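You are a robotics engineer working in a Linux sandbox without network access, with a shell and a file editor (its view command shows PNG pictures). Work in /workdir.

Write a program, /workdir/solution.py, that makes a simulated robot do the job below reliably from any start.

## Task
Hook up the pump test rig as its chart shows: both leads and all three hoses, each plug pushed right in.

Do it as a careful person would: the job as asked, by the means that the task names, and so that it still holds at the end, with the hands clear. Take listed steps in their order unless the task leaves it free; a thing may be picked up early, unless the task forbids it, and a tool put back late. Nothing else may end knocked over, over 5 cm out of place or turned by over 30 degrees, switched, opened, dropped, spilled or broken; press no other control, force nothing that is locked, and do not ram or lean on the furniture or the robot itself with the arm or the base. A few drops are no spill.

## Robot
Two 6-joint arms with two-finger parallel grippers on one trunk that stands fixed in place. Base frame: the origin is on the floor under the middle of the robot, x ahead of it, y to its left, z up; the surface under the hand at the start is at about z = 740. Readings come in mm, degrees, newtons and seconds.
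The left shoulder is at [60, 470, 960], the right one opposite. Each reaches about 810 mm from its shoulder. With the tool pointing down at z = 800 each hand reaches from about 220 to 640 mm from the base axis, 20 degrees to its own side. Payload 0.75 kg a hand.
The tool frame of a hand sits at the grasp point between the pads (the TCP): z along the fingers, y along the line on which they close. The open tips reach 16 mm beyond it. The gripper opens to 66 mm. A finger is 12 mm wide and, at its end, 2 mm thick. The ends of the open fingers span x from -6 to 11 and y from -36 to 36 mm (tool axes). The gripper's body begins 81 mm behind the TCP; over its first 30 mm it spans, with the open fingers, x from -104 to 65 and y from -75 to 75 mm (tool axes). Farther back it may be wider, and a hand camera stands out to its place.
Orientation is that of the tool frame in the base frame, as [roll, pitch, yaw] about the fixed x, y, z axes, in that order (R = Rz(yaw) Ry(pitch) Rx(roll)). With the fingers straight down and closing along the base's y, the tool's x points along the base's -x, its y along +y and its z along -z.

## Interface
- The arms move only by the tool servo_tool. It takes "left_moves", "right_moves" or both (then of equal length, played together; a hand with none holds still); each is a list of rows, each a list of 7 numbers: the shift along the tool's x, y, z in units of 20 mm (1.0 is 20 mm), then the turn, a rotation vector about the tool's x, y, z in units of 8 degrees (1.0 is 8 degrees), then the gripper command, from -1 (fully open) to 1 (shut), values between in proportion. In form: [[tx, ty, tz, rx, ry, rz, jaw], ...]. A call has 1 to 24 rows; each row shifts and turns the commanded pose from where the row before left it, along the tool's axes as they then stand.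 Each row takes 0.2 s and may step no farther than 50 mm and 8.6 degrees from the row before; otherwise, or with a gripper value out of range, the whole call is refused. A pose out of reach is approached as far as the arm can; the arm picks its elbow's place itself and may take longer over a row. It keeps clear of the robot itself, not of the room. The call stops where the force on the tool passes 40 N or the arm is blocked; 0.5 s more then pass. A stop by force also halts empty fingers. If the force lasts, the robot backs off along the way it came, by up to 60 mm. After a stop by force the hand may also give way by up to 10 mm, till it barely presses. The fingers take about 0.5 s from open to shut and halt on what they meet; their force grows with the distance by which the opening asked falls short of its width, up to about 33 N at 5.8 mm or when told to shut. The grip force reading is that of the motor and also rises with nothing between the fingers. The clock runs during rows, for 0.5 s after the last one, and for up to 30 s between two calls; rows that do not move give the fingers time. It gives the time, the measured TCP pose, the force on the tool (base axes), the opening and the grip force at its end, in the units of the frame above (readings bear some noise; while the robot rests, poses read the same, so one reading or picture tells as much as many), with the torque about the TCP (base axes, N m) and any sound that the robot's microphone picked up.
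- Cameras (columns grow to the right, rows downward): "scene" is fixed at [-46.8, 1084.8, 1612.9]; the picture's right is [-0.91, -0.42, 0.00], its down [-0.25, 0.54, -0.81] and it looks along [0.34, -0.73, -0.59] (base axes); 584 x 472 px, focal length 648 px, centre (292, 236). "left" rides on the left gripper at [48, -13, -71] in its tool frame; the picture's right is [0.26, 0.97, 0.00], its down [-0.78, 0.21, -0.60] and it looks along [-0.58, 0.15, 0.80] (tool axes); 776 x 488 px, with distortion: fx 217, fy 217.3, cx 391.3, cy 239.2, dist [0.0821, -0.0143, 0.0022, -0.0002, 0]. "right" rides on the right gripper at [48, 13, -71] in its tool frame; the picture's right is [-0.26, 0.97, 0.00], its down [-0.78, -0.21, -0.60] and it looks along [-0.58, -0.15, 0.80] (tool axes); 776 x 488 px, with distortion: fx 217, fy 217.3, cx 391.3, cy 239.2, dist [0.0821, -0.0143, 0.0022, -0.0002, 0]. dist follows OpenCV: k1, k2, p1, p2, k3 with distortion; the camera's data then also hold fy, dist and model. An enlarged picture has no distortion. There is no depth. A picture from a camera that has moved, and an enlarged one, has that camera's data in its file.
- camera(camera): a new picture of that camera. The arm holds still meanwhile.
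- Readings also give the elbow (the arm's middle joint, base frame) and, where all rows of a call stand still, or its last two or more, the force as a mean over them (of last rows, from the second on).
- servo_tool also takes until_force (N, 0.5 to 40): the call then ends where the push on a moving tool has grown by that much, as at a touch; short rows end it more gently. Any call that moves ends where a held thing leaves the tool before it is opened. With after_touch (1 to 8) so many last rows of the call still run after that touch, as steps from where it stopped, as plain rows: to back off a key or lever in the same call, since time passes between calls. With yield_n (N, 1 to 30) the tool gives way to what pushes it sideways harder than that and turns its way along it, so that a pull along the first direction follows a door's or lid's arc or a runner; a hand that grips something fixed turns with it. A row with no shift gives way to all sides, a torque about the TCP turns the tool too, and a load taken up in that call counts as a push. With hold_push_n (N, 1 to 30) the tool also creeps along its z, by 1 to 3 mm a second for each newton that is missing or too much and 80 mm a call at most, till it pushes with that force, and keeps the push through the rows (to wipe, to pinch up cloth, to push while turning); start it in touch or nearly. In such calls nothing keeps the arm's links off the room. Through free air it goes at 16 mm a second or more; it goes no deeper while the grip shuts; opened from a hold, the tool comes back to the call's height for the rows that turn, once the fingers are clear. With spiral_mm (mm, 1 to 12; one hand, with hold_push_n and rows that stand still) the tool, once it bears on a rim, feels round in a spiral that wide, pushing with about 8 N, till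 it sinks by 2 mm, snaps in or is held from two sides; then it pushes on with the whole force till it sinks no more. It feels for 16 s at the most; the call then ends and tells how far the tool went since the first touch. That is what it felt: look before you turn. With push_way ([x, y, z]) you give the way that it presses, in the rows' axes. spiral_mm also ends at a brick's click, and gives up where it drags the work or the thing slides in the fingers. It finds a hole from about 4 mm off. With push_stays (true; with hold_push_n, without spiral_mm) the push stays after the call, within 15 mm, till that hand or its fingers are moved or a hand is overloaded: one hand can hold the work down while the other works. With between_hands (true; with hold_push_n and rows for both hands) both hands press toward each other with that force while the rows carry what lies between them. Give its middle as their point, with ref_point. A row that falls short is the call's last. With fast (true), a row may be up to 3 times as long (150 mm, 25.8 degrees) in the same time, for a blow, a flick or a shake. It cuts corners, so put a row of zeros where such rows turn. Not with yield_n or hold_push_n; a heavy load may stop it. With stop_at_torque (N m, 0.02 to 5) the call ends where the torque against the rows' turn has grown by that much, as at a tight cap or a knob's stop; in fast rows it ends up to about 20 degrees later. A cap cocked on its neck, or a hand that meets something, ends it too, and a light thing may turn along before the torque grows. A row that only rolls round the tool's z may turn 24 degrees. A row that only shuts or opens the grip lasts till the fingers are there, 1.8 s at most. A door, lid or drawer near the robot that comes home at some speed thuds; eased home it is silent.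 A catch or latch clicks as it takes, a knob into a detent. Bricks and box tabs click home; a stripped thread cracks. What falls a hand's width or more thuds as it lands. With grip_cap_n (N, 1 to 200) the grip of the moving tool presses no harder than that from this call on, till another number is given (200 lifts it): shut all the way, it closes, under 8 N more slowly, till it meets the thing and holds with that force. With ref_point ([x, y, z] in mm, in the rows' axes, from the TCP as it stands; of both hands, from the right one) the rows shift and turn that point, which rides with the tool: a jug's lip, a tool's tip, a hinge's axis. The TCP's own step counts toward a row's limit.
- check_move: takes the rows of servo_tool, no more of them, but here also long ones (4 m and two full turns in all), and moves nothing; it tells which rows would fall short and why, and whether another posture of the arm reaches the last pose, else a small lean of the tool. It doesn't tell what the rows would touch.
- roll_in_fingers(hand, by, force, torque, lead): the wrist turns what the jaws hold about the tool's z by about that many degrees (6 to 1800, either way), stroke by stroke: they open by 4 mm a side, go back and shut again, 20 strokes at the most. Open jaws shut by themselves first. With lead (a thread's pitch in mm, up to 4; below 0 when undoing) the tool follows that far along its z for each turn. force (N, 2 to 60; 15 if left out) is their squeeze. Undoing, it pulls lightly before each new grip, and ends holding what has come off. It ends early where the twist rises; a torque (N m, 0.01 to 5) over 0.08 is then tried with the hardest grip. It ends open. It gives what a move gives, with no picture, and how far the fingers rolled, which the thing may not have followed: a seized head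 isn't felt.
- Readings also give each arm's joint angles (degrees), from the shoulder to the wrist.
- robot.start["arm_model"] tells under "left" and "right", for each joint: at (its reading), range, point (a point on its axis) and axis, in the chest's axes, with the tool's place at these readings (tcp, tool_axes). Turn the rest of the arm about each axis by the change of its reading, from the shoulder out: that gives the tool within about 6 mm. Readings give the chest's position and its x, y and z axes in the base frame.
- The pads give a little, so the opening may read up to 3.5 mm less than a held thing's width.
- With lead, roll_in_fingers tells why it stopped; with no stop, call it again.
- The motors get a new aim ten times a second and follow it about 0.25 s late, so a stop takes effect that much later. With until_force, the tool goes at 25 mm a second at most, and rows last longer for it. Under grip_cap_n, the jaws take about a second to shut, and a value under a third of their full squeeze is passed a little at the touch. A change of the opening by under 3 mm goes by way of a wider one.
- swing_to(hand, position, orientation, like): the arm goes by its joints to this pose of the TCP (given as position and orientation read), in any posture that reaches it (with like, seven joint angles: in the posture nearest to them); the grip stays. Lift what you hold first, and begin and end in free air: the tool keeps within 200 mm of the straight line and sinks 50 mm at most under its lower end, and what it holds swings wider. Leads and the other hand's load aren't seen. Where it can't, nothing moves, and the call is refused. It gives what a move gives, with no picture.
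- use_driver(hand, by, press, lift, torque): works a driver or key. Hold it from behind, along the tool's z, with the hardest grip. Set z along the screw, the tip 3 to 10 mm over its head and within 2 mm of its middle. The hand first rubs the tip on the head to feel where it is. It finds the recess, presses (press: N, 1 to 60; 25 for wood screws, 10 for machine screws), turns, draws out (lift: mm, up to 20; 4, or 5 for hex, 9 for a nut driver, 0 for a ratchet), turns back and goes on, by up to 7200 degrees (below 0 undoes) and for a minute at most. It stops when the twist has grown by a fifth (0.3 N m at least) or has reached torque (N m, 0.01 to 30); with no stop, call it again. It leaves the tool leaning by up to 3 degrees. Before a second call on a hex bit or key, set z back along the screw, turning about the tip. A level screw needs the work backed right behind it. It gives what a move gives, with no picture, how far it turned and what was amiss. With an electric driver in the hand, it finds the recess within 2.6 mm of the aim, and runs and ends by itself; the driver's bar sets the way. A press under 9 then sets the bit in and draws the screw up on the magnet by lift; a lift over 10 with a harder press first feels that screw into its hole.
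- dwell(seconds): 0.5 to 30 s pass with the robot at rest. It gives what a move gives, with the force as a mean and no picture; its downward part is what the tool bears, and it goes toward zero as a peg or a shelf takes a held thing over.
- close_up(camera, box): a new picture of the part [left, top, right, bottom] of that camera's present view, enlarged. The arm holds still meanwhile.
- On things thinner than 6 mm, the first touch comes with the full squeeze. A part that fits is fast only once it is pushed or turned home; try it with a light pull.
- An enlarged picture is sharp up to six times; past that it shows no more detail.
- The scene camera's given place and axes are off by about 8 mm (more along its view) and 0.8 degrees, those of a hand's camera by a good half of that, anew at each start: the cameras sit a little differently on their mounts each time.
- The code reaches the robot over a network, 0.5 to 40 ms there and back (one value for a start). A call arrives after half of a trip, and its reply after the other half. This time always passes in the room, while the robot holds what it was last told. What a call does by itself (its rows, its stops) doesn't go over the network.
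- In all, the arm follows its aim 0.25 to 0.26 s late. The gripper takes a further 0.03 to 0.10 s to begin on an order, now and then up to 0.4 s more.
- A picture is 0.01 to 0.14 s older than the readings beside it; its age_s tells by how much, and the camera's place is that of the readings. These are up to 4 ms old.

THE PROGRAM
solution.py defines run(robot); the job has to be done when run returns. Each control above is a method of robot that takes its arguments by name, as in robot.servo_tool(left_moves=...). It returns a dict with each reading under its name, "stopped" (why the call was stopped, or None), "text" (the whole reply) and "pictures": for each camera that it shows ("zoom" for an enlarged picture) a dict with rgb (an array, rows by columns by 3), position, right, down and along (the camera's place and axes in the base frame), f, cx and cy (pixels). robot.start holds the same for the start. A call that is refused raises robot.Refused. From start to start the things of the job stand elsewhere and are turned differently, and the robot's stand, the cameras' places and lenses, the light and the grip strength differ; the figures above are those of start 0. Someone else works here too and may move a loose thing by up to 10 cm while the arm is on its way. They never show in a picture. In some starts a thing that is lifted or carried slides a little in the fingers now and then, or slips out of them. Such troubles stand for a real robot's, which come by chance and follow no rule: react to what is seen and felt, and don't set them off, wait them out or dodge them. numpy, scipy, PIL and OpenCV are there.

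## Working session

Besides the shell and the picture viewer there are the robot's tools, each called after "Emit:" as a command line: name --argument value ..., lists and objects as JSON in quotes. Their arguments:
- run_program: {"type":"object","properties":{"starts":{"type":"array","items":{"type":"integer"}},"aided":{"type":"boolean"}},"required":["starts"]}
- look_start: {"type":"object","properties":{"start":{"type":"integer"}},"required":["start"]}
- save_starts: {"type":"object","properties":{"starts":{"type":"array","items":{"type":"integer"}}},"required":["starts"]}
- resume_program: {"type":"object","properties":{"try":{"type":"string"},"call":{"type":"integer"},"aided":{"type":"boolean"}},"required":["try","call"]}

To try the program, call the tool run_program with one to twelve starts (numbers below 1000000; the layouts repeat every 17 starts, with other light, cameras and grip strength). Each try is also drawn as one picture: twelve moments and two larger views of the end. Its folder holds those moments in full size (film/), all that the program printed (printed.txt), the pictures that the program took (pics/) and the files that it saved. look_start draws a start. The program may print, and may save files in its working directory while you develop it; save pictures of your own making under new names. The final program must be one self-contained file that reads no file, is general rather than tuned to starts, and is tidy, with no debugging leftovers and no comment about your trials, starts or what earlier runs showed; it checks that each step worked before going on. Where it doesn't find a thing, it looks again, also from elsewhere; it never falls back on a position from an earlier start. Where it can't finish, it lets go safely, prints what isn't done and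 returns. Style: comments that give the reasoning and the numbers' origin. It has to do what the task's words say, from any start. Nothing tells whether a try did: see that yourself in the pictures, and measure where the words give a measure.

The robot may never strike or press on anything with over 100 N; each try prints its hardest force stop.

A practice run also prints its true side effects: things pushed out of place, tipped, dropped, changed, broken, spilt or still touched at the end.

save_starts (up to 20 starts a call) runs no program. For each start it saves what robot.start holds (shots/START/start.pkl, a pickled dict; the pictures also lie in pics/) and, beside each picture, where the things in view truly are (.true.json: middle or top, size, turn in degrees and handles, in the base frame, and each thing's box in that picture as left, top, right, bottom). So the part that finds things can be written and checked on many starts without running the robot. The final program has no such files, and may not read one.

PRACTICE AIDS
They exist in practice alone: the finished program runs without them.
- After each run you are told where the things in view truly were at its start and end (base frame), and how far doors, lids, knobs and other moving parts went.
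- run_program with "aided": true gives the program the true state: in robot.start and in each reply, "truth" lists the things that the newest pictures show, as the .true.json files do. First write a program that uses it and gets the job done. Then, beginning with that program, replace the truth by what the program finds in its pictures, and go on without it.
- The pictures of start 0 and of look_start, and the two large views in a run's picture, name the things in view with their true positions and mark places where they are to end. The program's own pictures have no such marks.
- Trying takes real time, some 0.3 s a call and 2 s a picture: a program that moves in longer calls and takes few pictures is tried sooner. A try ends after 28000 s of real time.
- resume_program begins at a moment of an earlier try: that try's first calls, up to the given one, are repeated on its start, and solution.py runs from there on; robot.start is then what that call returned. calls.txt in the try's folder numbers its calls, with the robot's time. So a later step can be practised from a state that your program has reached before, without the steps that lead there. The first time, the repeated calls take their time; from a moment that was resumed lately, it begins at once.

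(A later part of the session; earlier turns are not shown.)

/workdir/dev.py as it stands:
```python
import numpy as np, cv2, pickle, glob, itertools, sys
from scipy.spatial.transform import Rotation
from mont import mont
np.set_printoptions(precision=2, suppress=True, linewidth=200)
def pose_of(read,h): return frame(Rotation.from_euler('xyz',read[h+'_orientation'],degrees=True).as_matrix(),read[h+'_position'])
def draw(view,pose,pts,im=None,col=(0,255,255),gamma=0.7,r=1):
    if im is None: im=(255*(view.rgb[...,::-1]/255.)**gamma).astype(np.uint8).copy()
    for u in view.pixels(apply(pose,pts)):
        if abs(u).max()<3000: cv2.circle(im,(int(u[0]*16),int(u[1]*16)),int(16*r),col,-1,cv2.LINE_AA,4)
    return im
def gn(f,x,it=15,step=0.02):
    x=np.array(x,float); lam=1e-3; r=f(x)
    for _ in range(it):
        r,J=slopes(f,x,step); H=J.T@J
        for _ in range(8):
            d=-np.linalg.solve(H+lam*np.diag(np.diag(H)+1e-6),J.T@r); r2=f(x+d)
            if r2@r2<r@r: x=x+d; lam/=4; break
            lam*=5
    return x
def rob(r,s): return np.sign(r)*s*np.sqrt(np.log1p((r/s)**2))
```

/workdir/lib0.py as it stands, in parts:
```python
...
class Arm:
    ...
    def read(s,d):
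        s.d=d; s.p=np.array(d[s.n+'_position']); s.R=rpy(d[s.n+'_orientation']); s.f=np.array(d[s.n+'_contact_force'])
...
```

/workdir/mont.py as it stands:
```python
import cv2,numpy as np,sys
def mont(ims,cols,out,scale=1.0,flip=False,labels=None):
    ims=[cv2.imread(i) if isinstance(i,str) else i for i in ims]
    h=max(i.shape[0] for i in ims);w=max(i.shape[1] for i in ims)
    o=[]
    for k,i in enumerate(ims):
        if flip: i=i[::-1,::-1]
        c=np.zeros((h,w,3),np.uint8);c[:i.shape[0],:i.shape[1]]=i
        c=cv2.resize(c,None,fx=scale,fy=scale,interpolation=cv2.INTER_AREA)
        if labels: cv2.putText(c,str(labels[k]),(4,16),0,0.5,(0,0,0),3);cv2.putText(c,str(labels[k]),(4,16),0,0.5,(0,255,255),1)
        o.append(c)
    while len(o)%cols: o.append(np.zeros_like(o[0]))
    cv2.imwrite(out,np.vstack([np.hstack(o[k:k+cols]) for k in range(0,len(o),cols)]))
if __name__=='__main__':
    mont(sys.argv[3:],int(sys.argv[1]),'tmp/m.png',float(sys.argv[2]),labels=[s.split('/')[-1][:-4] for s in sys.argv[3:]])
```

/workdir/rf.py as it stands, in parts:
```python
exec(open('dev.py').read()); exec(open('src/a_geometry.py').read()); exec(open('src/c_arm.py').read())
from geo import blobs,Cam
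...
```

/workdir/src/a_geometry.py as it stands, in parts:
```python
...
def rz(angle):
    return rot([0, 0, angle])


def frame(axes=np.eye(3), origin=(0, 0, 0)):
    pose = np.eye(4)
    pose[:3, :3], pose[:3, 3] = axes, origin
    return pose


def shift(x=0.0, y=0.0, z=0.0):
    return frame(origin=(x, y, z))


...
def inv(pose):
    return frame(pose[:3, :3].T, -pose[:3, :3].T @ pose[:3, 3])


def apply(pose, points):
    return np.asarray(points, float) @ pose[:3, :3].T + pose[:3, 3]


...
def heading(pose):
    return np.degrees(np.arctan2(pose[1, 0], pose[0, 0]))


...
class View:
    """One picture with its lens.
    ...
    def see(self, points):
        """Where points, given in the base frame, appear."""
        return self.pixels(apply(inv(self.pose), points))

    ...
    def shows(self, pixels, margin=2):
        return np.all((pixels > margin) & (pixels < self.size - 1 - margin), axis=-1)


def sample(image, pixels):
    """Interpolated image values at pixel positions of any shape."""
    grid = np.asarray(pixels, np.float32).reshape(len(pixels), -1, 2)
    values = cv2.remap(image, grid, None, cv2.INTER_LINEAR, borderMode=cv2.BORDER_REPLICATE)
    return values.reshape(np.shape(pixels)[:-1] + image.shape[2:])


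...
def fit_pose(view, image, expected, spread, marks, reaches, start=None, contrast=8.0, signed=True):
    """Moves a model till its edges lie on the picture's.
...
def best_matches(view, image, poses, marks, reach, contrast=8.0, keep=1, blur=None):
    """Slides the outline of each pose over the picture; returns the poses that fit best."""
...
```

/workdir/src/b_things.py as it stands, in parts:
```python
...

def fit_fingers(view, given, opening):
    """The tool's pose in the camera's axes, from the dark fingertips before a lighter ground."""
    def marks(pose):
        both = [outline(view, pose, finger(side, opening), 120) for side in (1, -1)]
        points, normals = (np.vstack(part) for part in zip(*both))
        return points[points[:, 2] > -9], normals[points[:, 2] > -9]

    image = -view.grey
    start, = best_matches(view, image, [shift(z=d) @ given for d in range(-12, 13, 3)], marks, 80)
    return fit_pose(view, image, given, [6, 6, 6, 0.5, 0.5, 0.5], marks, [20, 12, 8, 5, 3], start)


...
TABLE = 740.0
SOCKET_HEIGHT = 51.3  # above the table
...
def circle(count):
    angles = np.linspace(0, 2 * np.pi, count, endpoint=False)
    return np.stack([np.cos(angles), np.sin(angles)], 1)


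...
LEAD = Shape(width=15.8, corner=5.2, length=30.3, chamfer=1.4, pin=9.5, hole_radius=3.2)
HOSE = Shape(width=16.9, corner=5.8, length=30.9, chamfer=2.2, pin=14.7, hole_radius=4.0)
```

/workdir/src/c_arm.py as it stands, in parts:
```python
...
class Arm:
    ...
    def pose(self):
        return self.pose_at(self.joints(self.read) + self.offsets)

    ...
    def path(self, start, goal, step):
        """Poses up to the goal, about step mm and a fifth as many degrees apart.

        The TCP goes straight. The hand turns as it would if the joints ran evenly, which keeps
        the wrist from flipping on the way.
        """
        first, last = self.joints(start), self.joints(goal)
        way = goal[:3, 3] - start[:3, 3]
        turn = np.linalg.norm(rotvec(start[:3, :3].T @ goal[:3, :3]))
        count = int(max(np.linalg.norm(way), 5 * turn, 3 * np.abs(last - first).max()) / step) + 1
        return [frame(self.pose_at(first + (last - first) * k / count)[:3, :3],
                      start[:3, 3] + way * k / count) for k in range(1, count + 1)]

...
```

```bash
cd /workdir && for s in 0 1 2 3; do grep -v margin runs/007_start$s/log.txt | cut -c1-130; done; grep margin runs/007_start3/log.txt; cat > t1.py <<'E'
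exec(open('dev.py').read()); exec(open('src/a_geometry.py').read())
ims=[]
for s in range(4):
    log=pickle.load(open(f'runs/007_start{s}/log.pkl','rb'))
    ims+=[log[i]['pic']['rgb'][...,::-1] for i in (0,8,12)]
mont(ims,3,'tmp/m.png',0.7,flip=True)
E
python3 t1.py
```

```text
mount True [ 54.3  17.3 -74.2]
6 [-0.   0.4  0.3  0.5  0.4 -0.5] (array([514.9, 236.7, 791.4]), np.float64(1.3662150293185105), np.float64(0.042601364145928904))
8 [-0.  -0.1  0.2  1.9  0.7 -1.5] (array([509.9, 236.9, 791.2]), np.float64(1.2356932938012475), np.float64(0.11256888715804093))
4 [-0.  -0.1  0.3  1.9  0.7 -1.3] [510.6 236.4 790.7] 0.9977402007103284 0.17663882189839167
6 [-0.  -0.   0.3  1.8  0.7 -1.2] [510.9 236.5 790.5] 1.014758605687791 0.1775793625294554
mount True [ 45.6 -10.4 -63.5]
9 [ 0.1  0.6  0.4 -1.5  0.4 -0.8] (array([525.7, 205.6, 791.4]), np.float64(-3.2229621294520556), np.float64(0.09100320738035118))
10 [ 0.  -0.7  0.8 -4.3  2.5 -0.2] (array([507.4, 217.5, 791.1]), np.float64(-1.1913030492954717), np.float64(0.1582261826300374))
3 [ 0.  -0.6  0.7 -4.2  2.4 -0. ] [509.  216.4 792. ] -1.451351538267068 0.2876266703283233
8 [ 0.  -0.6  0.7 -4.2  2.3  0. ] [508.9 216.2 791.8] -1.5180211579835294 0.2629597339152101
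mount True [ 53.   10.2 -76.2]
8 [ 0.   0.4  0.4 -1.   1.1 -4.7] (array([575.7, 177.8, 791.3]), np.float64(-0.2666196947034978), np.float64(0.071653313246006))
9 [-0.   0.3 -0.1 -0.1  0.8 -6.2] (array([569.2, 182.9, 790.9]), np.float64(0.7231289314731043), np.float64(0.13254044225906855))
4 [-0.   0.3 -0.1 -0.   0.8 -6.2] [568.9 182.6 790.5] 0.6273487722388961 0.16762505982498174
7 [-0.   0.5 -0.2 -0.1  0.9 -5.9] [570.4 182.2 789.6] 0.3751712192643888 0.24241768933637187
mount True [ 47.6  -9.9 -70.4]
10 [ 0.   0.1  0.  -1.2 -0.3 -2.3] (array([573.9, 164.8, 791.4]), np.float64(-1.401933948324525), np.float64(0.06849217439540617))
10 [-0.  -0.6  0.8 -1.8  0.7 -3. ] (array([566.7, 175.2, 791.3]), np.float64(-0.0589664439760643), np.float64(0.13093439090580558)
3 [ 0.  -0.7  0.8 -1.8  0.6 -2.7] [567.7 174.4 792.5] -0.48603886291275494 0.24213176377710904
9 [ 0.  -0.3  0.5 -1.7  0.6 -2.9] [568.4 174.  791.3] -0.3579892025212179 0.44205802110837206
mount True [ 41.7  18.1 -69.1]
6 [ 0.  -0.1 -0.1 -0.9  0.2 -1.5] (array([530.8, 222.4, 791.3]), np.float64(-0.8799243520890431), np.float64(0.04240702485166954))
8 [ 0.  -0.1  0.4 -1.7 -0.1 -0.6] (array([534.8, 221.8, 791.6]), np.float64(-1.1679565497217164), np.float64(0.13119042122041788))
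3 [ 0.  -0.1  0.4 -1.8 -0.2 -0.7] [534.4 222.4 791.6] -1.011031999808769 0.14117121166864852
6 [ 0.  -0.3  0.5 -1.7 -0.2 -0.7] [533.2 222.  792.1] -0.9966039578197022 0.16913071782294847
mount True [ 47.8 -13.1 -75.5]
9 [ 0.   0.  -0.  -0.3  0.2 -1.4] (array([527.3, 215.9, 791.3]), np.float64(-2.396818682980658), np.float64(0.09199586113030737))
10 [-0.  -0.4  0.3 -0.7  2.2 -3.1] (array([516. , 229.3, 791.6]), np.float64(0.4267873276557778), np.float64(0.13205860511606793))
3 [ 0.  -0.5  0.2 -0.7  2.  -2.6] [518.3 227.8 793.5] -0.14041087125347138 0.23695711643493925
9 [ 0.  -0.5  0.2 -0.7  2.  -2.6] [518.2 227.7 793.5] -0.19124237617186504 0.2132016096204655
mount True [ 47.1  12.4 -74. ]
6 [-0.   0.3  0.2  1.7 -0.4  2.9] (array([470.1,  88.8, 791.4]), np.float64(1.178506594535932), np.float64(0.06597390444058777))
8 [-0.   0.1 -0.   3.  -0.4  1.5] (array([463.9,  90.2, 791.2]), np.float64(1.6776313566734138), np.float64(0.09283427184183195))
4 [-0.   0.   0.1  3.1 -0.2  1.8] [464.   89.6 791. ] 1.338030050849433 0.14892997636407299
8 [-0.   0.   0.   3.  -0.2  1.9] [464.5  89.5 790.9] 1.3239137613446414 0.1759664192112017
mount True [ 47.4  -6.5 -68.2]
6 [ 0.   0.2  0.1 -1.1 -0.4 -2.2] (array([476. ,  72.9, 791.4]), np.float64(-0.4594512631578203), np.float64(0.05398589301670482))
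8 [-0.  -0.2  0.2 -1.8  0.1 -2.2] (array([473.3,  74.8, 791.5]), np.float64(0.4082302511624858), np.float64(0.15248973660425064))
2 [ 0.  -0.3 -0.1 -2.1 -0.1 -0.9] [473.   73.  793.5] -0.64599043441936 0.28168562321644963
7 [ 0.  -0.5  0.1 -2.2  0.  -1.1] [472.1  74.1 794.6] -0.4019521130794727 0.2940629812759574
right [ 330. -480. 1000.] margin 38 [-0.1  0.1 -1.4] None
left [ 330.  480. 1000.] margin 38 [-0.4  0.5 -3.7] None
right [ 420. -150. 1050.] margin 33 [-3.7 -1.3 -2.3] None
right [400. -40. 950.] margin 34 [ 1.4 -0.3  0. ] None
right [ 410. -260.  950.] margin 15 [0.8 2.1 2.9] None
right [ 373.9 -289.8  860. ] margin 14 [1.9 0.6 0.2] None
right [373.9 -30.  850. ] margin 31 [-1.8 -2.3 -3.1] None
right [393.9  -9.8 900. ] margin 20 [ 3.6 -0.3 -1.1] None
right [ 393.9 -149.8  900. ] margin 47 [-0.5  2.1  0.8] None
right [ 393.9 -289.8  900. ] margin 39 [-1.5  1.9  1.6] None
right [ 330. -480. 1000.] margin 38 [-1.9 -0.1 -1.7] None
left [ 420.  150. 1050.] margin 33 [-3.5  0.7 -0.8] None
left [400.  40. 950.] margin 34 [ 0.2 -0.3  0.6] None
left [410. 260. 950.] margin 15 [ 1.9 -1.9  2.1] None
left [383.3 274.8 860. ] margin 26 [-3.3 -1.1 -0.1] None
left [383.3  30.  850. ] margin 31 [ 0.1  1.7 -0.1] None
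left [403.3  14.8 900. ] margin 19 [ 4.5  1.3 -1.3] None
left [403.3 154.8 900. ] margin 47 [-1.6 -2.1 -0.8] None
left [403.3 294.8 900. ] margin 39 [-0.9 -2.1  1.7] None
left [ 330.  480. 1000.] margin 38 [-1.1  0.5 -2.1] None
```

View /workdir/tmp/m.png

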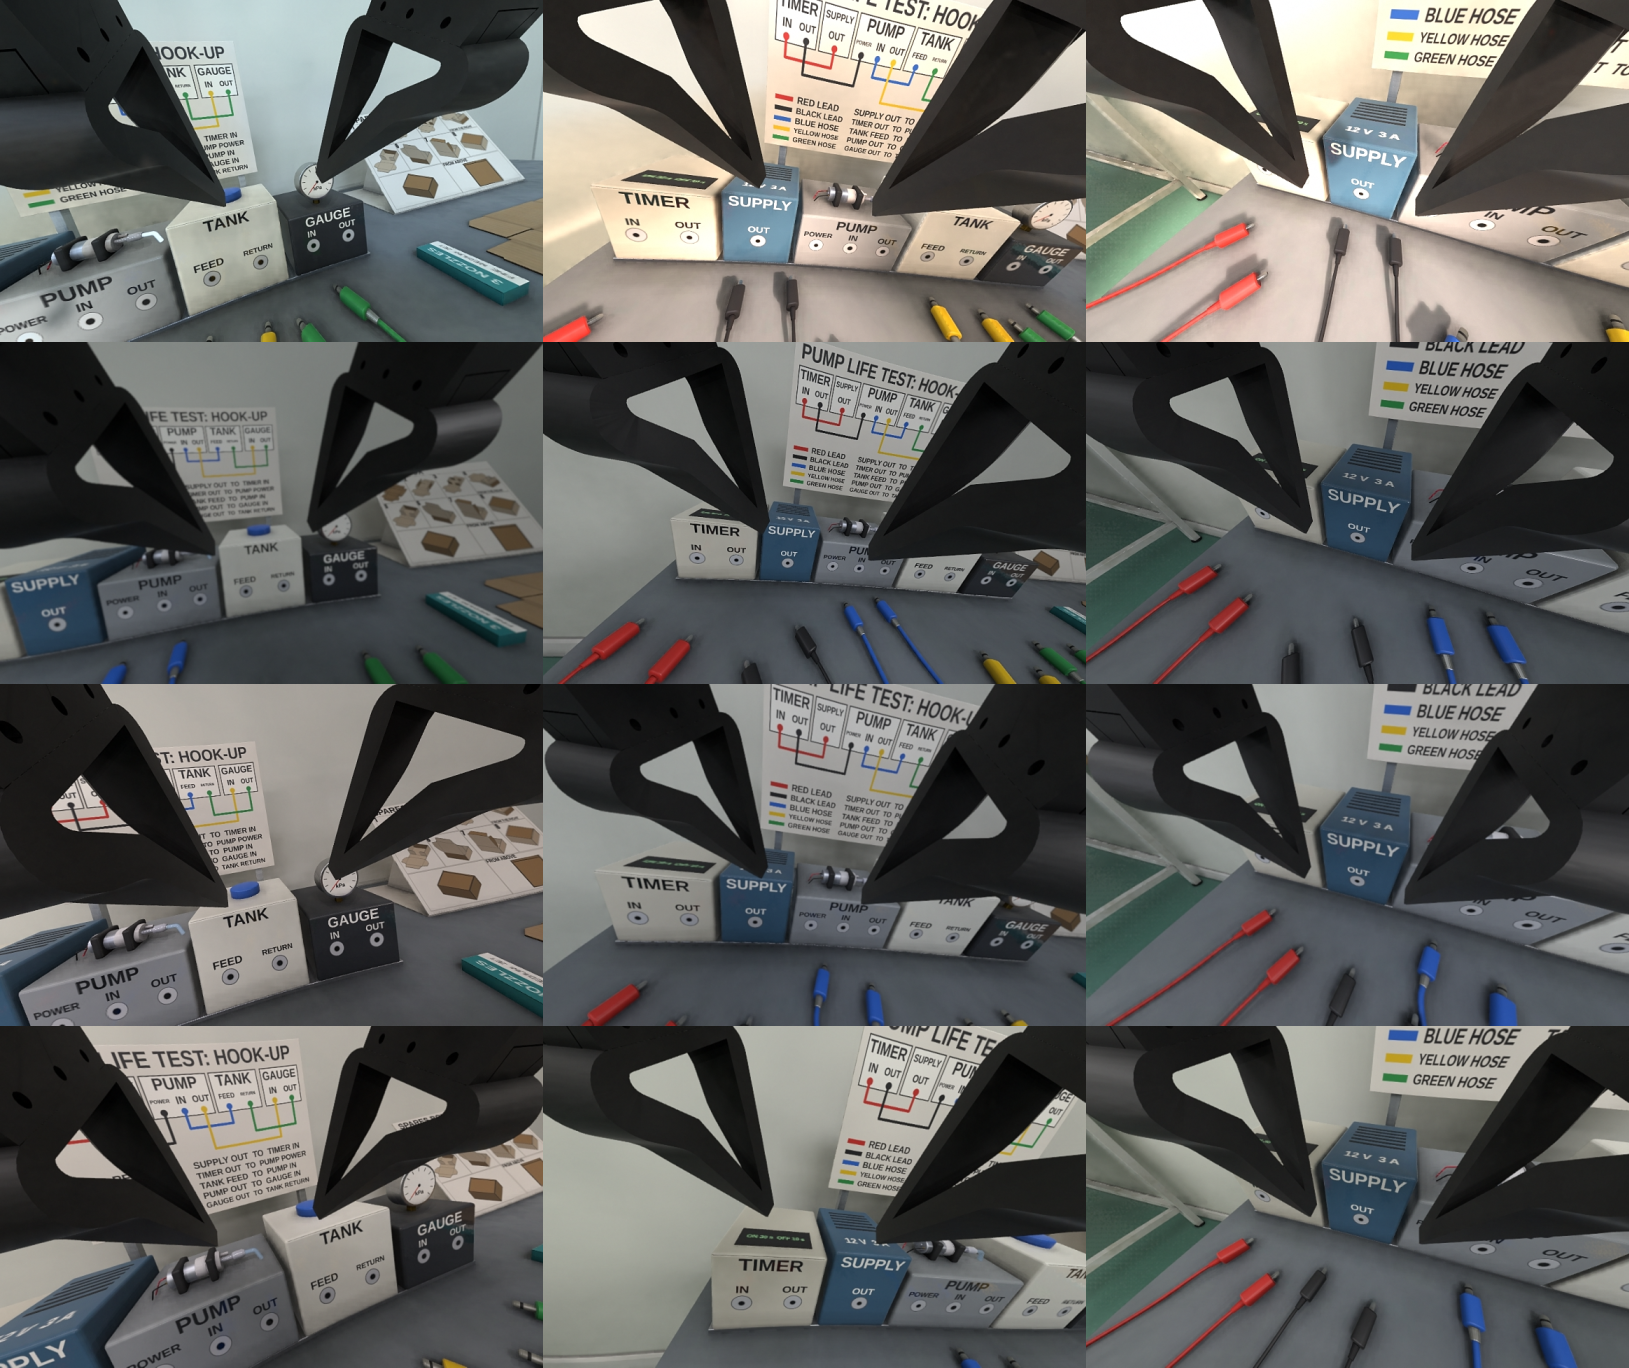

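```bash
cd /workdir && cat > dv.py <<'E'
exec(open('dev.py').read())
import glob
for f in sorted(glob.glob('src/[a-z]_*.py')): exec(compile(open(f).read(),f,'exec'))
def load(run,s):
    log=pickle.load(open(f'runs/{run:03d}_start{s}/log.pkl','rb'))
    for l in log:
        l['v']=View(l['pic']); l['v'].pose=l['pose']
    return log
E
cat > t1.py <<'E'
exec(open('dv.py').read())
ims=[]
for s,i,x in((1,8,0),(2,0,0),(2,1,0),(2,0,40),(2,1,40)):
    log=load(7,s); l=log[i]; rig=log[6 if i<7 else 13]['rig']
    j,ii=np.meshgrid(np.arange(1600),np.arange(400 if x==0 else 160)); im=sample(l['v'].rgb,l['v'].see(apply(rig,np.stack([0*j+x,320-j/2,150-ii/2+(10 if x else -10)],-1)))).astype(np.uint8)[...,::-1].copy()
    top=150+(10 if x else -10)
    for y in range(-450,320,50): cv2.line(im,((320-y)*2,0),((320-y)*2,8),(0,0,255)); cv2.putText(im,str(y),((320-y)*2+2,20),0,.4,(0,0,255))
    for z in range(-50,160,25):
        for xx in range(0,1600,200): cv2.line(im,(xx,(top-z)*2),(xx+8,(top-z)*2),(0,0,255)); cv2.putText(im,str(z),(xx+8,(top-z)*2+4),0,.35,(0,0,255))
    ims.append(im)
cv2.imwrite('tmp/m.png',np.vstack([ims[0],ims[1],ims[3],ims[4]]))
E
python3 t1.py
```

```text
(no output)
```

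View /workdir/tmp/m.png

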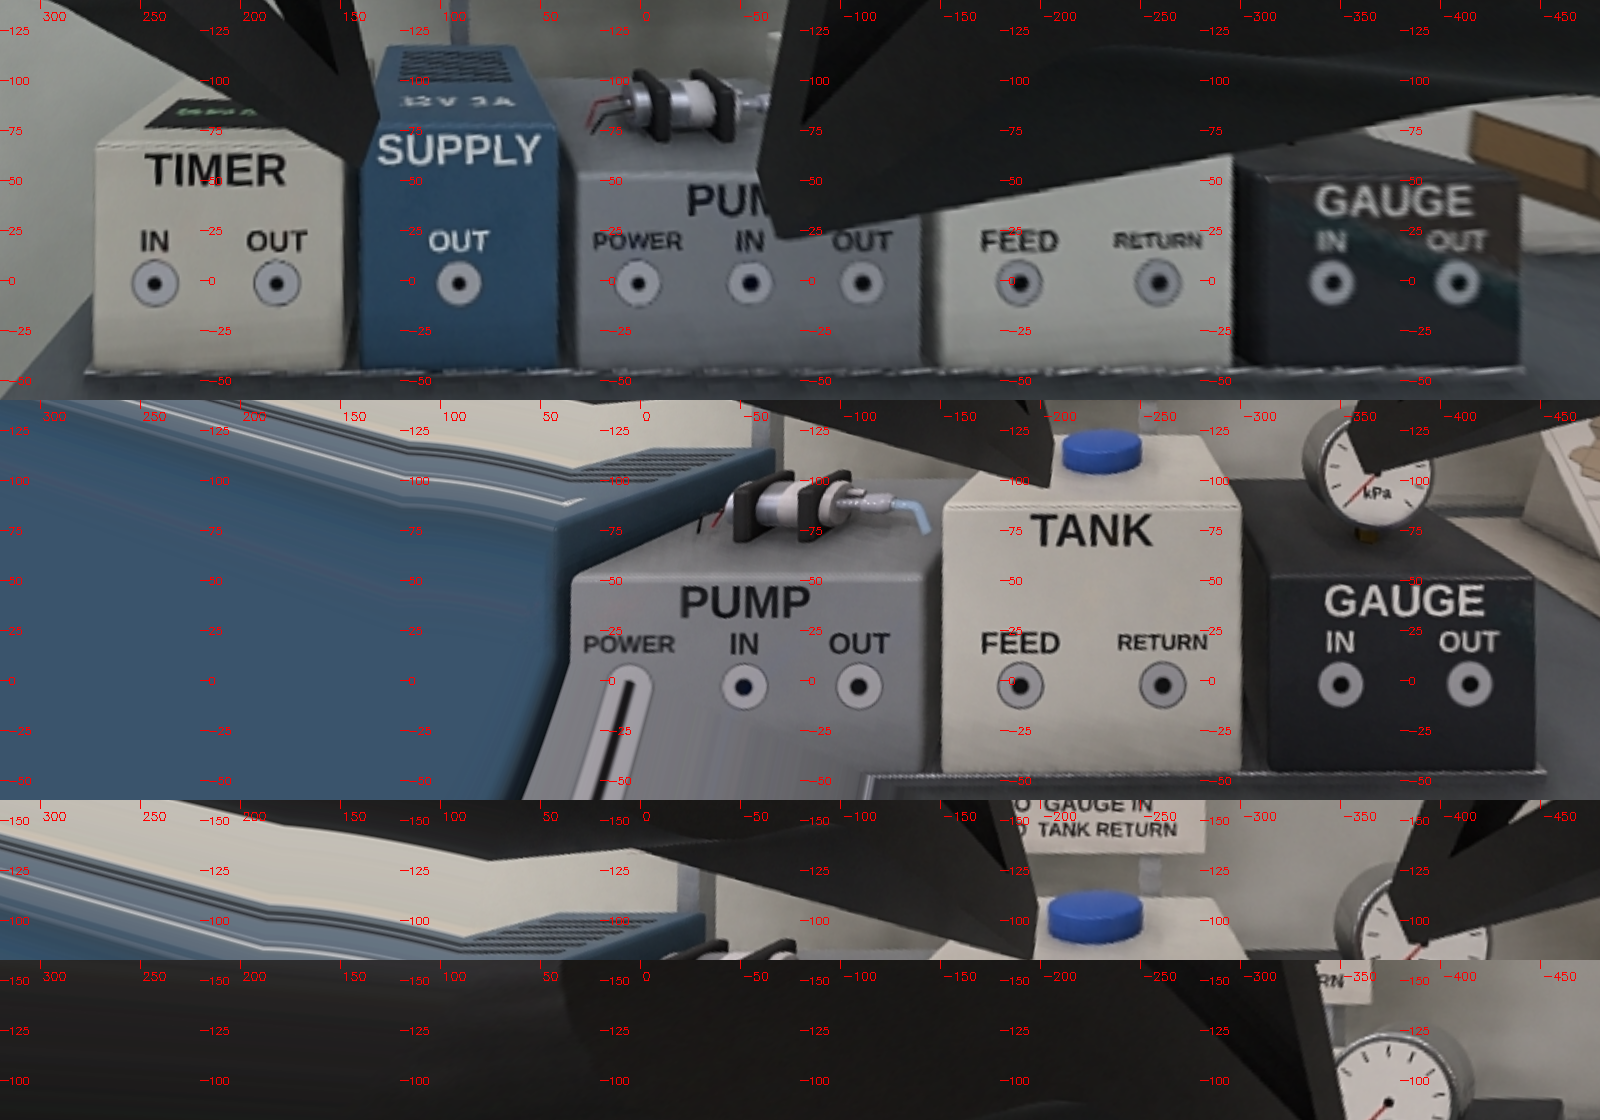

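```bash
cd /workdir && ls runs/007_start0/film; python3 -c "
import cv2,glob
f=sorted(glob.glob('runs/007_start0/film/*.png'));print(cv2.imread(f[0]).shape)"; python3 mont.py 3 0.8 $(ls runs/007_start0/film/*.png | sed -n '3p;5p;8p;9p;10p;13p')
```

```text
00_0s.png
01_7s.png
02_13s.png
03_18s.png
04_23s.png
05_30s.png
06_30s.png
07_36s.png
08_43s.png
09_49s.png
10_55s.png
11_57s.png
(400, 640, 3)
```

View /workdir/tmp/m.png

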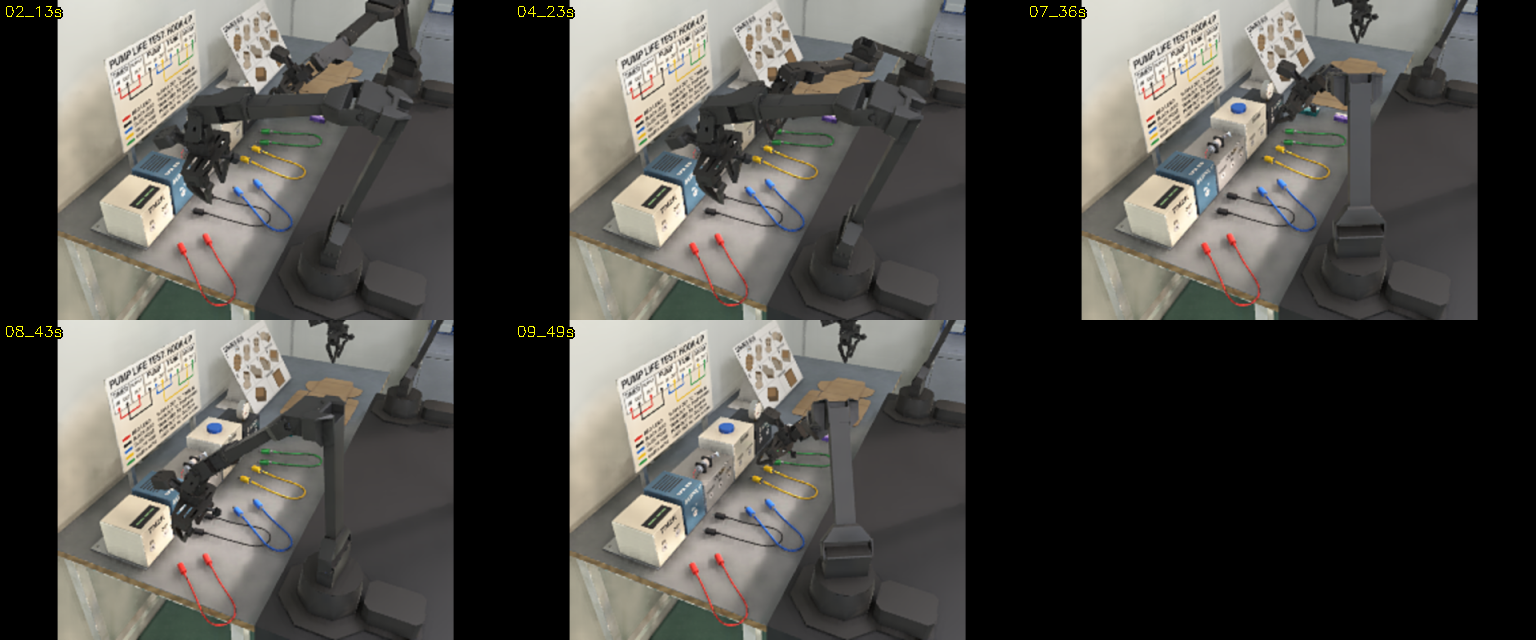

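```bash
cd /workdir && cat > t1.py <<'E'
exec(open('dv.py').read())
ims=[]
for s in range(4):
    log=load(7,s)
    for i in (4,5,6,11,12,13):
        l=log[i]; v=l['v']; rig=l['rig']
        j,ii=np.meshgrid(np.arange(400),np.arange(220)); yc=apply(inv(rig),v.pose[:3,3])[1]
        P=np.stack([-ii*1.5,yc+300-j*1.5,0*j-41],-1); u=v.see(apply(rig,P)); im=sample(v.rgb,u); im[~v.shows(u)]=0
        t=np.median(im[v.shows(u)&(u[...,1]<190)],0)
        if i in(5,11,13): ims.append(np.clip(im/t*100,0,255).astype(np.uint8)[...,::-1])
        if i in (4,11,13):
          out=[]
          for p in l['truth']:
            if 'plug' in p['name']:
                q=v.see(apply(rig@inv(shift([525,575,525,475][s],[229,179,229,79][s],791.3)),p['centre']))
                if v.shows(q,5): out.append((p['name'][:3],(sample(v.rgb,q[None,None])[0,0]/t*100).astype(int).tolist()))
          print(s,i,t.astype(int),*out[::2])
mont(ims,3,'tmp/m.png',1.3)
E
python3 t1.py
```

```text
0 4 [111 122 119] ('bla', [42, 39, 41]) ('blu', [80, 137, 211]) ('yel', [171, 131, 26]) ('gre', [49, 110, 65])
0 11 [181 165 154] ('red', [140, 72, 70]) ('bla', [44, 42, 44]) ('blu', [58, 108, 164])
0 13 [162 170 151] ('red', [156, 50, 48]) ('bla', [47, 41, 45])
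1 4 [65 72 76] ('bla', [44, 42, 42]) ('blu', [47, 92, 180]) ('yel', [242, 183, 37]) ('gre', [47, 110, 57])
1 11 [69 74 80] ('red', [197, 65, 60]) ('bla', [36, 35, 36]) ('blu', [51, 97, 184])
1 13 [67 82 80] ('red', [237, 59, 58])
2 4 [94 96 99] ('blu', [59, 93, 173]) ('yel', [238, 183, 41]) ('gre', [105, 168, 111])
2 11 [73 78 84] ('red', [184, 66, 59]) ('bla', [66, 64, 61]) ('blu', [55, 97, 181])
2 13 [65 81 79] ('red', [224, 52, 51]) ('blu', [49, 80, 174])
3 4 [ 98 100 103] ('blu', [56, 98, 184]) ('yel', [240, 189, 65]) ('gre', [83, 145, 90])
3 11 [81 85 89] ('red', [158, 37, 32]) ('bla', [71, 66, 64]) ('blu', [51, 94, 176])
3 13 [65 79 74] ('red', [237, 55, 55]) ('bla', [52, 46, 49])
```

View /workdir/tmp/m.png

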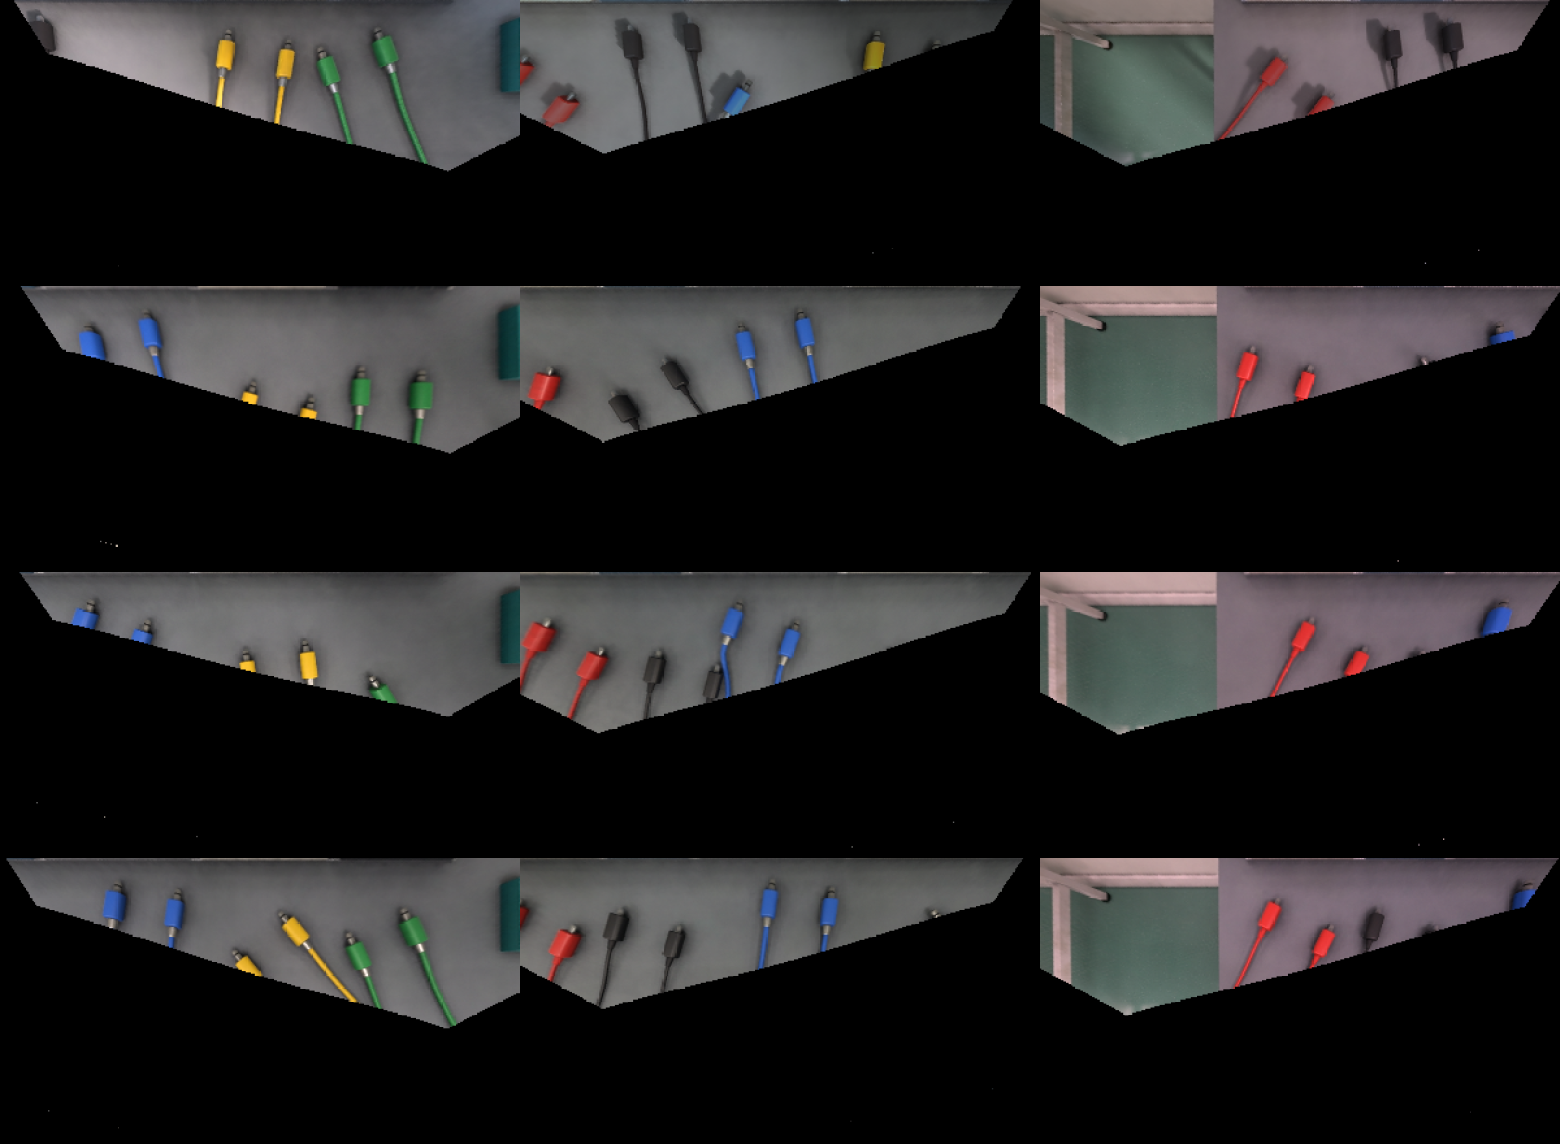

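```bash
cd /workdir && python3 - <<'E'
s=open('src/b_things.py').read()
s=s.replace('''def fit_fingers(''','''def clear_of_fingers(view, points):
    """Whether the lines of sight to points (base frame) pass both fingers by."""
    eye, ends = apply(inv(view.tool), view.pose[:3, 3]), apply(inv(view.tool), points)
    x, y, z = np.moveaxis(eye + np.linspace(0.1, 1, 60)[:, None] * (ends - eye)[..., None, :],
                          -1, 0)
    back, out = 16 - z, np.abs(y) - view.opening / 2
    thickness = 3 + 0.5 * back + np.maximum(back - 35, 0) * 3  # the carriers bulge behind
    return ~((back > -1) & (np.abs(x - 2.5) < 6 + 0.35 * back)
             & (out > -0.5) & (out < thickness)).any(-1)


def fit_fingers(''')
s+='''

def tint(view, colour):
    """An image that is high where the picture has a cable's colour."""
    red, green, blue = np.moveaxis(view.rgb, 2, 0)
    if colour == "black":  # by ratio, so that a black plug stands out even from its own shadow
        return -60 * np.log(view.rgb.max(2) + 3)
    return {"red": red - np.maximum(green, blue), "green": green - np.maximum(red, blue),
            "blue": blue - np.maximum(red, green), "yellow": np.minimum(red, green) - blue}[colour]


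def disc(diameter):
    return cv2.getStructuringElement(cv2.MORPH_ELLIPSE, (diameter, diameter))


def cable_behind(view, image, plug):
    """How clearly a thin stripe of the plug's colour leads away behind its boot."""
    back, across = np.meshgrid(np.arange(-60, -44, 2.0), np.arange(-15, 15.1), indexing="ij")
    points = apply(plug, np.stack([back, across, np.full_like(back, -2)], -1))
    values = sample(image, view.see(points))
    ridge = values[:, 6:-6] - np.maximum(values[:, :-12], values[:, 12:])
    return np.median((ridge * view.shows(view.see(points))[:, 6:-6]).max(1))


def find_plugs(view, colour, shape, rig):
    """The poses of the plugs of one colour that lie on the table, with their fits' support."""
    image = tint(view, colour)
    # In a plan of the table, 2 mm to the pixel, a plug's body is a patch too thick for a cable
    # (10 mm) and too thin for anything else of its colour (45 mm).
    x, y = np.meshgrid(np.arange(-400, -12, 2.0), np.arange(-600, 340, 2.0), indexing="ij")
    plan = apply(rig, np.stack([x, y, np.full_like(x, shape.width / 2 - SOCKET_HEIGHT)], -1))
    pixels = view.see(plan)
    thick = cv2.erode(sample(image, pixels), disc(5))
    patches = cv2.GaussianBlur(cv2.morphologyEx(thick, cv2.MORPH_TOPHAT, disc(21)), (0, 0), 2)
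    slant = np.linalg.norm(plan - view.pose[:3, 3], axis=2) / (view.pose[2, 3] - TABLE)
    patches *= view.shows(pixels, 8) & (slant < 1.9)
    peaks = np.argwhere((patches > 6) & (patches == cv2.dilate(patches, disc(9))))
    peaks = peaks[clear_of_fingers(view, plan[tuple(peaks.T)])]

    def marks(pose):
        return shape.marks(view, pose)

    found = []
    for peak in sorted(map(tuple, peaks), key=lambda at: -patches[at])[:6]:
        guesses = [inv(view.pose) @ frame(rz(yaw), plan[peak]) @ shift(*-shape.middle)
                   for yaw in range(-90, 90, 12)]
        per_mm = view.focal[0] / np.linalg.norm(guesses[0][:3, 3])
        pose, = best_matches(view, image, guesses, marks, int(9 * per_mm) + 1)
        pose, support = fit_pose(view, image, pose, [5, 5, 2, 2, 2, 10], marks, [4, 3, 2, 2])
        plug = view.pose @ pose
        turned = plug @ frame(rz(180), 2 * shape.middle)
        if cable_behind(view, image, turned) > cable_behind(view, image, plug) + 4:
            plug = turned
        if support > 0.5 and is_coloured(view, colour, shape, plug):
            found.append((support, plug))
    plugs = []
    for support, plug in sorted(found, key=lambda item: -item[0]):
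        if all(np.linalg.norm(apply(plug, shape.middle) - apply(other, shape.middle)) > 13
               for _, other in plugs):
            plugs.append((support, plug))
    return plugs


def is_coloured(view, colour, shape, plug):
    """Whether the middle of a supposed plug has the right colour."""
    core = shape.middle + np.array(list(itertools.product((-9, -3, 3, 9), (-4, 0, 4), (0, 3))))
    pixels = view.see(apply(plug, core))[None]
    rgb = np.median(sample(view.rgb, pixels)[0], 0)
    if colour == "black":
        around = view.see(apply(plug, shape.middle + np.c_[28 * circle(24), np.zeros(24)]))
        ground = np.percentile(sample(view.rgb, around[None])[0].max(1), 70)
        return rgb.max() < 0.8 * ground and np.ptp(rgb) < 0.25 * rgb.max() + 3
    others = [np.median(sample(tint(view, other), pixels)) for other in TINTS if other != colour]
    return np.median(sample(tint(view, colour), pixels)) > max(0.18 * rgb.max(), *others)
'''
s=s.replace('''def tint(view, colour):''','''TINTS = ("red", "green", "blue", "yellow")


def tint(view, colour):''')
open('src/b_things.py','w').write(s)
s=open('src/c_arm.py').read()
s=s.replace('''[:3, :3])
        return view
''','''[:3, :3])
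        view.tool, view.opening = self.pose, self.width
        return view
''')
open('src/c_arm.py','w').write(s)
E
cat > t2.py <<'E'
exec(open('dv.py').read())
import time
SH=dict(red=LEAD,black=LEAD,blue=HOSE,yellow=HOSE,green=HOSE)
ims=[]
for s in range(4):
    log=load(7,s); TR=shift([525,575,525,475][s],[229,179,229,79][s],791.3)
    for i in (4,5,6,11,12,13):
        l=log[i]; v=l['v']; rig=l['rig']; v.tool=l['tool']; v.opening=66; im=None; out=[]; t0=time.time()
        tr=[p for p in l['truth'] if 'plug' in p['name']]
        for c in SH:
            for sup,P in find_plugs(v,c,SH[c],rig):
                Q=TR@inv(rig)@P; m=apply(Q,[-13.7 if SH[c] is HOSE else -15.4,0,0]); cand=[p for p in tr if p['name'].startswith(c)]
                p=min(cand,key=lambda p:np.linalg.norm(m-p['centre'])) if cand else None
                e=np.linalg.norm(m-p['centre']) if p else 999
                out.append(f"{c[:3]} {sup:.2f} "+(f"{e:.0f}mm {(heading(Q)-p['yaw']-90+180)%360-180:.0f}d" if e<20 else f'FALSE {m.round()}'))
                im=draw(v,inv(v.pose)@P,SH[c].marks(v,inv(v.pose)@P)[0][::3],im)
        print(s,i,f'{time.time()-t0:.1f}s',' | '.join(out))
        if im is not None and i in (5,11,12): ims.append(im[:260])
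mont(ims,3,'tmp/m.png',.8,flip=True)
E
OMP_NUM_THREADS=1 python3 t2.py
```

```text
0 4 4.0s bla 1.00 4mm -1d | bla 1.00 5mm -0d | bla 0.61 FALSE [387. 166. 747.] | blu 1.00 4mm -1d | blu 1.00 2mm 0d | yel 1.00 4mm 0d | yel 1.00 3mm 0d | gre 1.00 3mm 0d | gre 1.00 4mm 1d
0 5 3.9s bla 0.63 14mm -177d | yel 1.00 3mm 1d | yel 1.00 3mm 0d | gre 1.00 2mm 1d | gre 1.00 2mm 0d
0 6 4.7s blu 0.64 FALSE [ 340. -296.  750.] | yel 1.00 3mm -0d | yel 1.00 2mm -0d | gre 1.00 2mm -0d | gre 1.00 2mm 1d
0 11 2.9s red 0.97 3mm -1d | red 0.96 2mm -0d | bla 1.00 2mm -1d | bla 1.00 1mm -1d | blu 0.97 1mm -0d | yel 1.00 1mm 1d
0 12 2.9s red 0.96 1mm -1d | red 0.96 1mm -0d | bla 1.00 2mm -1d | bla 0.61 1mm -0d | bla 0.56 FALSE [412. 425. 749.] | yel 0.53 6mm -67d | gre 0.51 FALSE [472. 541. 751.]
0 13 3.2s red 1.00 1mm -0d | red 1.00 1mm -0d | bla 0.99 2mm -0d | bla 0.66 2mm 1d | bla 0.50 FALSE [476. 553. 750.] | gre 0.55 FALSE [474. 550. 752.]
1 4 3.8s bla 0.91 4mm 0d | blu 1.00 2mm 1d | blu 1.00 1mm 1d | yel 1.00 1mm -0d | yel 1.00 1mm -1d | gre 1.00 2mm 1d | gre 0.99 2mm 0d
1 5 2.9s blu 1.00 5mm 0d | blu 1.00 5mm 0d | yel 1.00 5mm 1d | yel 1.00 5mm -3d | gre 1.00 6mm 0d | gre 0.99 6mm 1d
1 6 1.4s blu 1.00 3mm 1d | gre 1.00 3mm -0d | gre 1.00 2mm -1d
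1 11 3.0s red 0.96 3mm -1d | red 0.89 5mm -2d | bla 1.00 0mm 0d | bla 1.00 1mm -0d | blu 1.00 3mm 0d | blu 1.00 1mm 0d
1 12 5.1s red 1.00 4mm 1d | red 1.00 3mm 0d | bla 1.00 2mm 0d | bla 0.93 2mm 0d | blu 1.00 2mm 0d | blu 0.96 2mm 0d
1 13 3.5s red 1.00 2mm -1d | red 1.00 1mm -0d | blu 1.00 2mm -2d
2 4 5.5s bla 0.61 FALSE [330. -69. 745.] | blu 1.00 4mm 0d | blu 1.00 3mm 0d | yel 1.00 2mm -0d | yel 1.00 3mm 1d | gre 0.95 3mm 1d | gre 0.94 1mm 1d
2 5 4.3s blu 1.00 1mm 0d | blu 1.00 1mm 1d | yel 1.00 1mm -1d | yel 0.94 2mm -0d | gre 0.91 2mm 1d
2 6 2.9s 
2 11 4.8s red 0.96 4mm -1d | red 0.96 3mm -1d | bla 0.92 2mm 179d | bla 0.86 1mm -2d | blu 1.00 1mm 0d | blu 1.00 1mm 0d
2 12 3.9s red 1.00 2mm -0d | red 1.00 1mm -0d | bla 1.00 2mm -0d | blu 1.00 1mm 0d | blu 1.00 2mm 0d
2 13 3.0s red 1.00 1mm 0d | red 1.00 1mm -0d | blu 1.00 2mm -0d
3 4 3.5s blu 1.00 1mm 0d | blu 1.00 2mm 0d | yel 0.95 2mm 0d | yel 0.95 2mm 1d | gre 0.94 3mm 1d | gre 0.88 4mm -2d
3 5 5.2s bla 0.61 FALSE [ 394. -501.  745.] | blu 1.00 2mm -0d | blu 1.00 2mm -0d | yel 1.00 1mm -1d | yel 1.00 2mm -0d | gre 0.90 2mm 1d | gre 0.90 1mm 0d
3 6 4.6s blu 0.97 3mm 5d | yel 1.00 2mm -0d | gre 1.00 2mm 0d | gre 0.97 1mm 0d
3 11 4.6s red 0.95 3mm 0d | red 0.86 6mm 2d | bla 0.95 2mm 0d | bla 0.86 4mm 0d | blu 1.00 3mm 0d | blu 1.00 2mm 1d
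3 12 4.5s red 1.00 2mm 1d | red 0.93 2mm 0d | bla 1.00 4mm -0d | bla 1.00 3mm 0d | blu 1.00 2mm 0d | blu 1.00 2mm -0d
3 13 3.9s red 1.00 3mm 0d | red 1.00 2mm 0d | bla 0.94 3mm 0d | blu 0.62 9mm -74d
```

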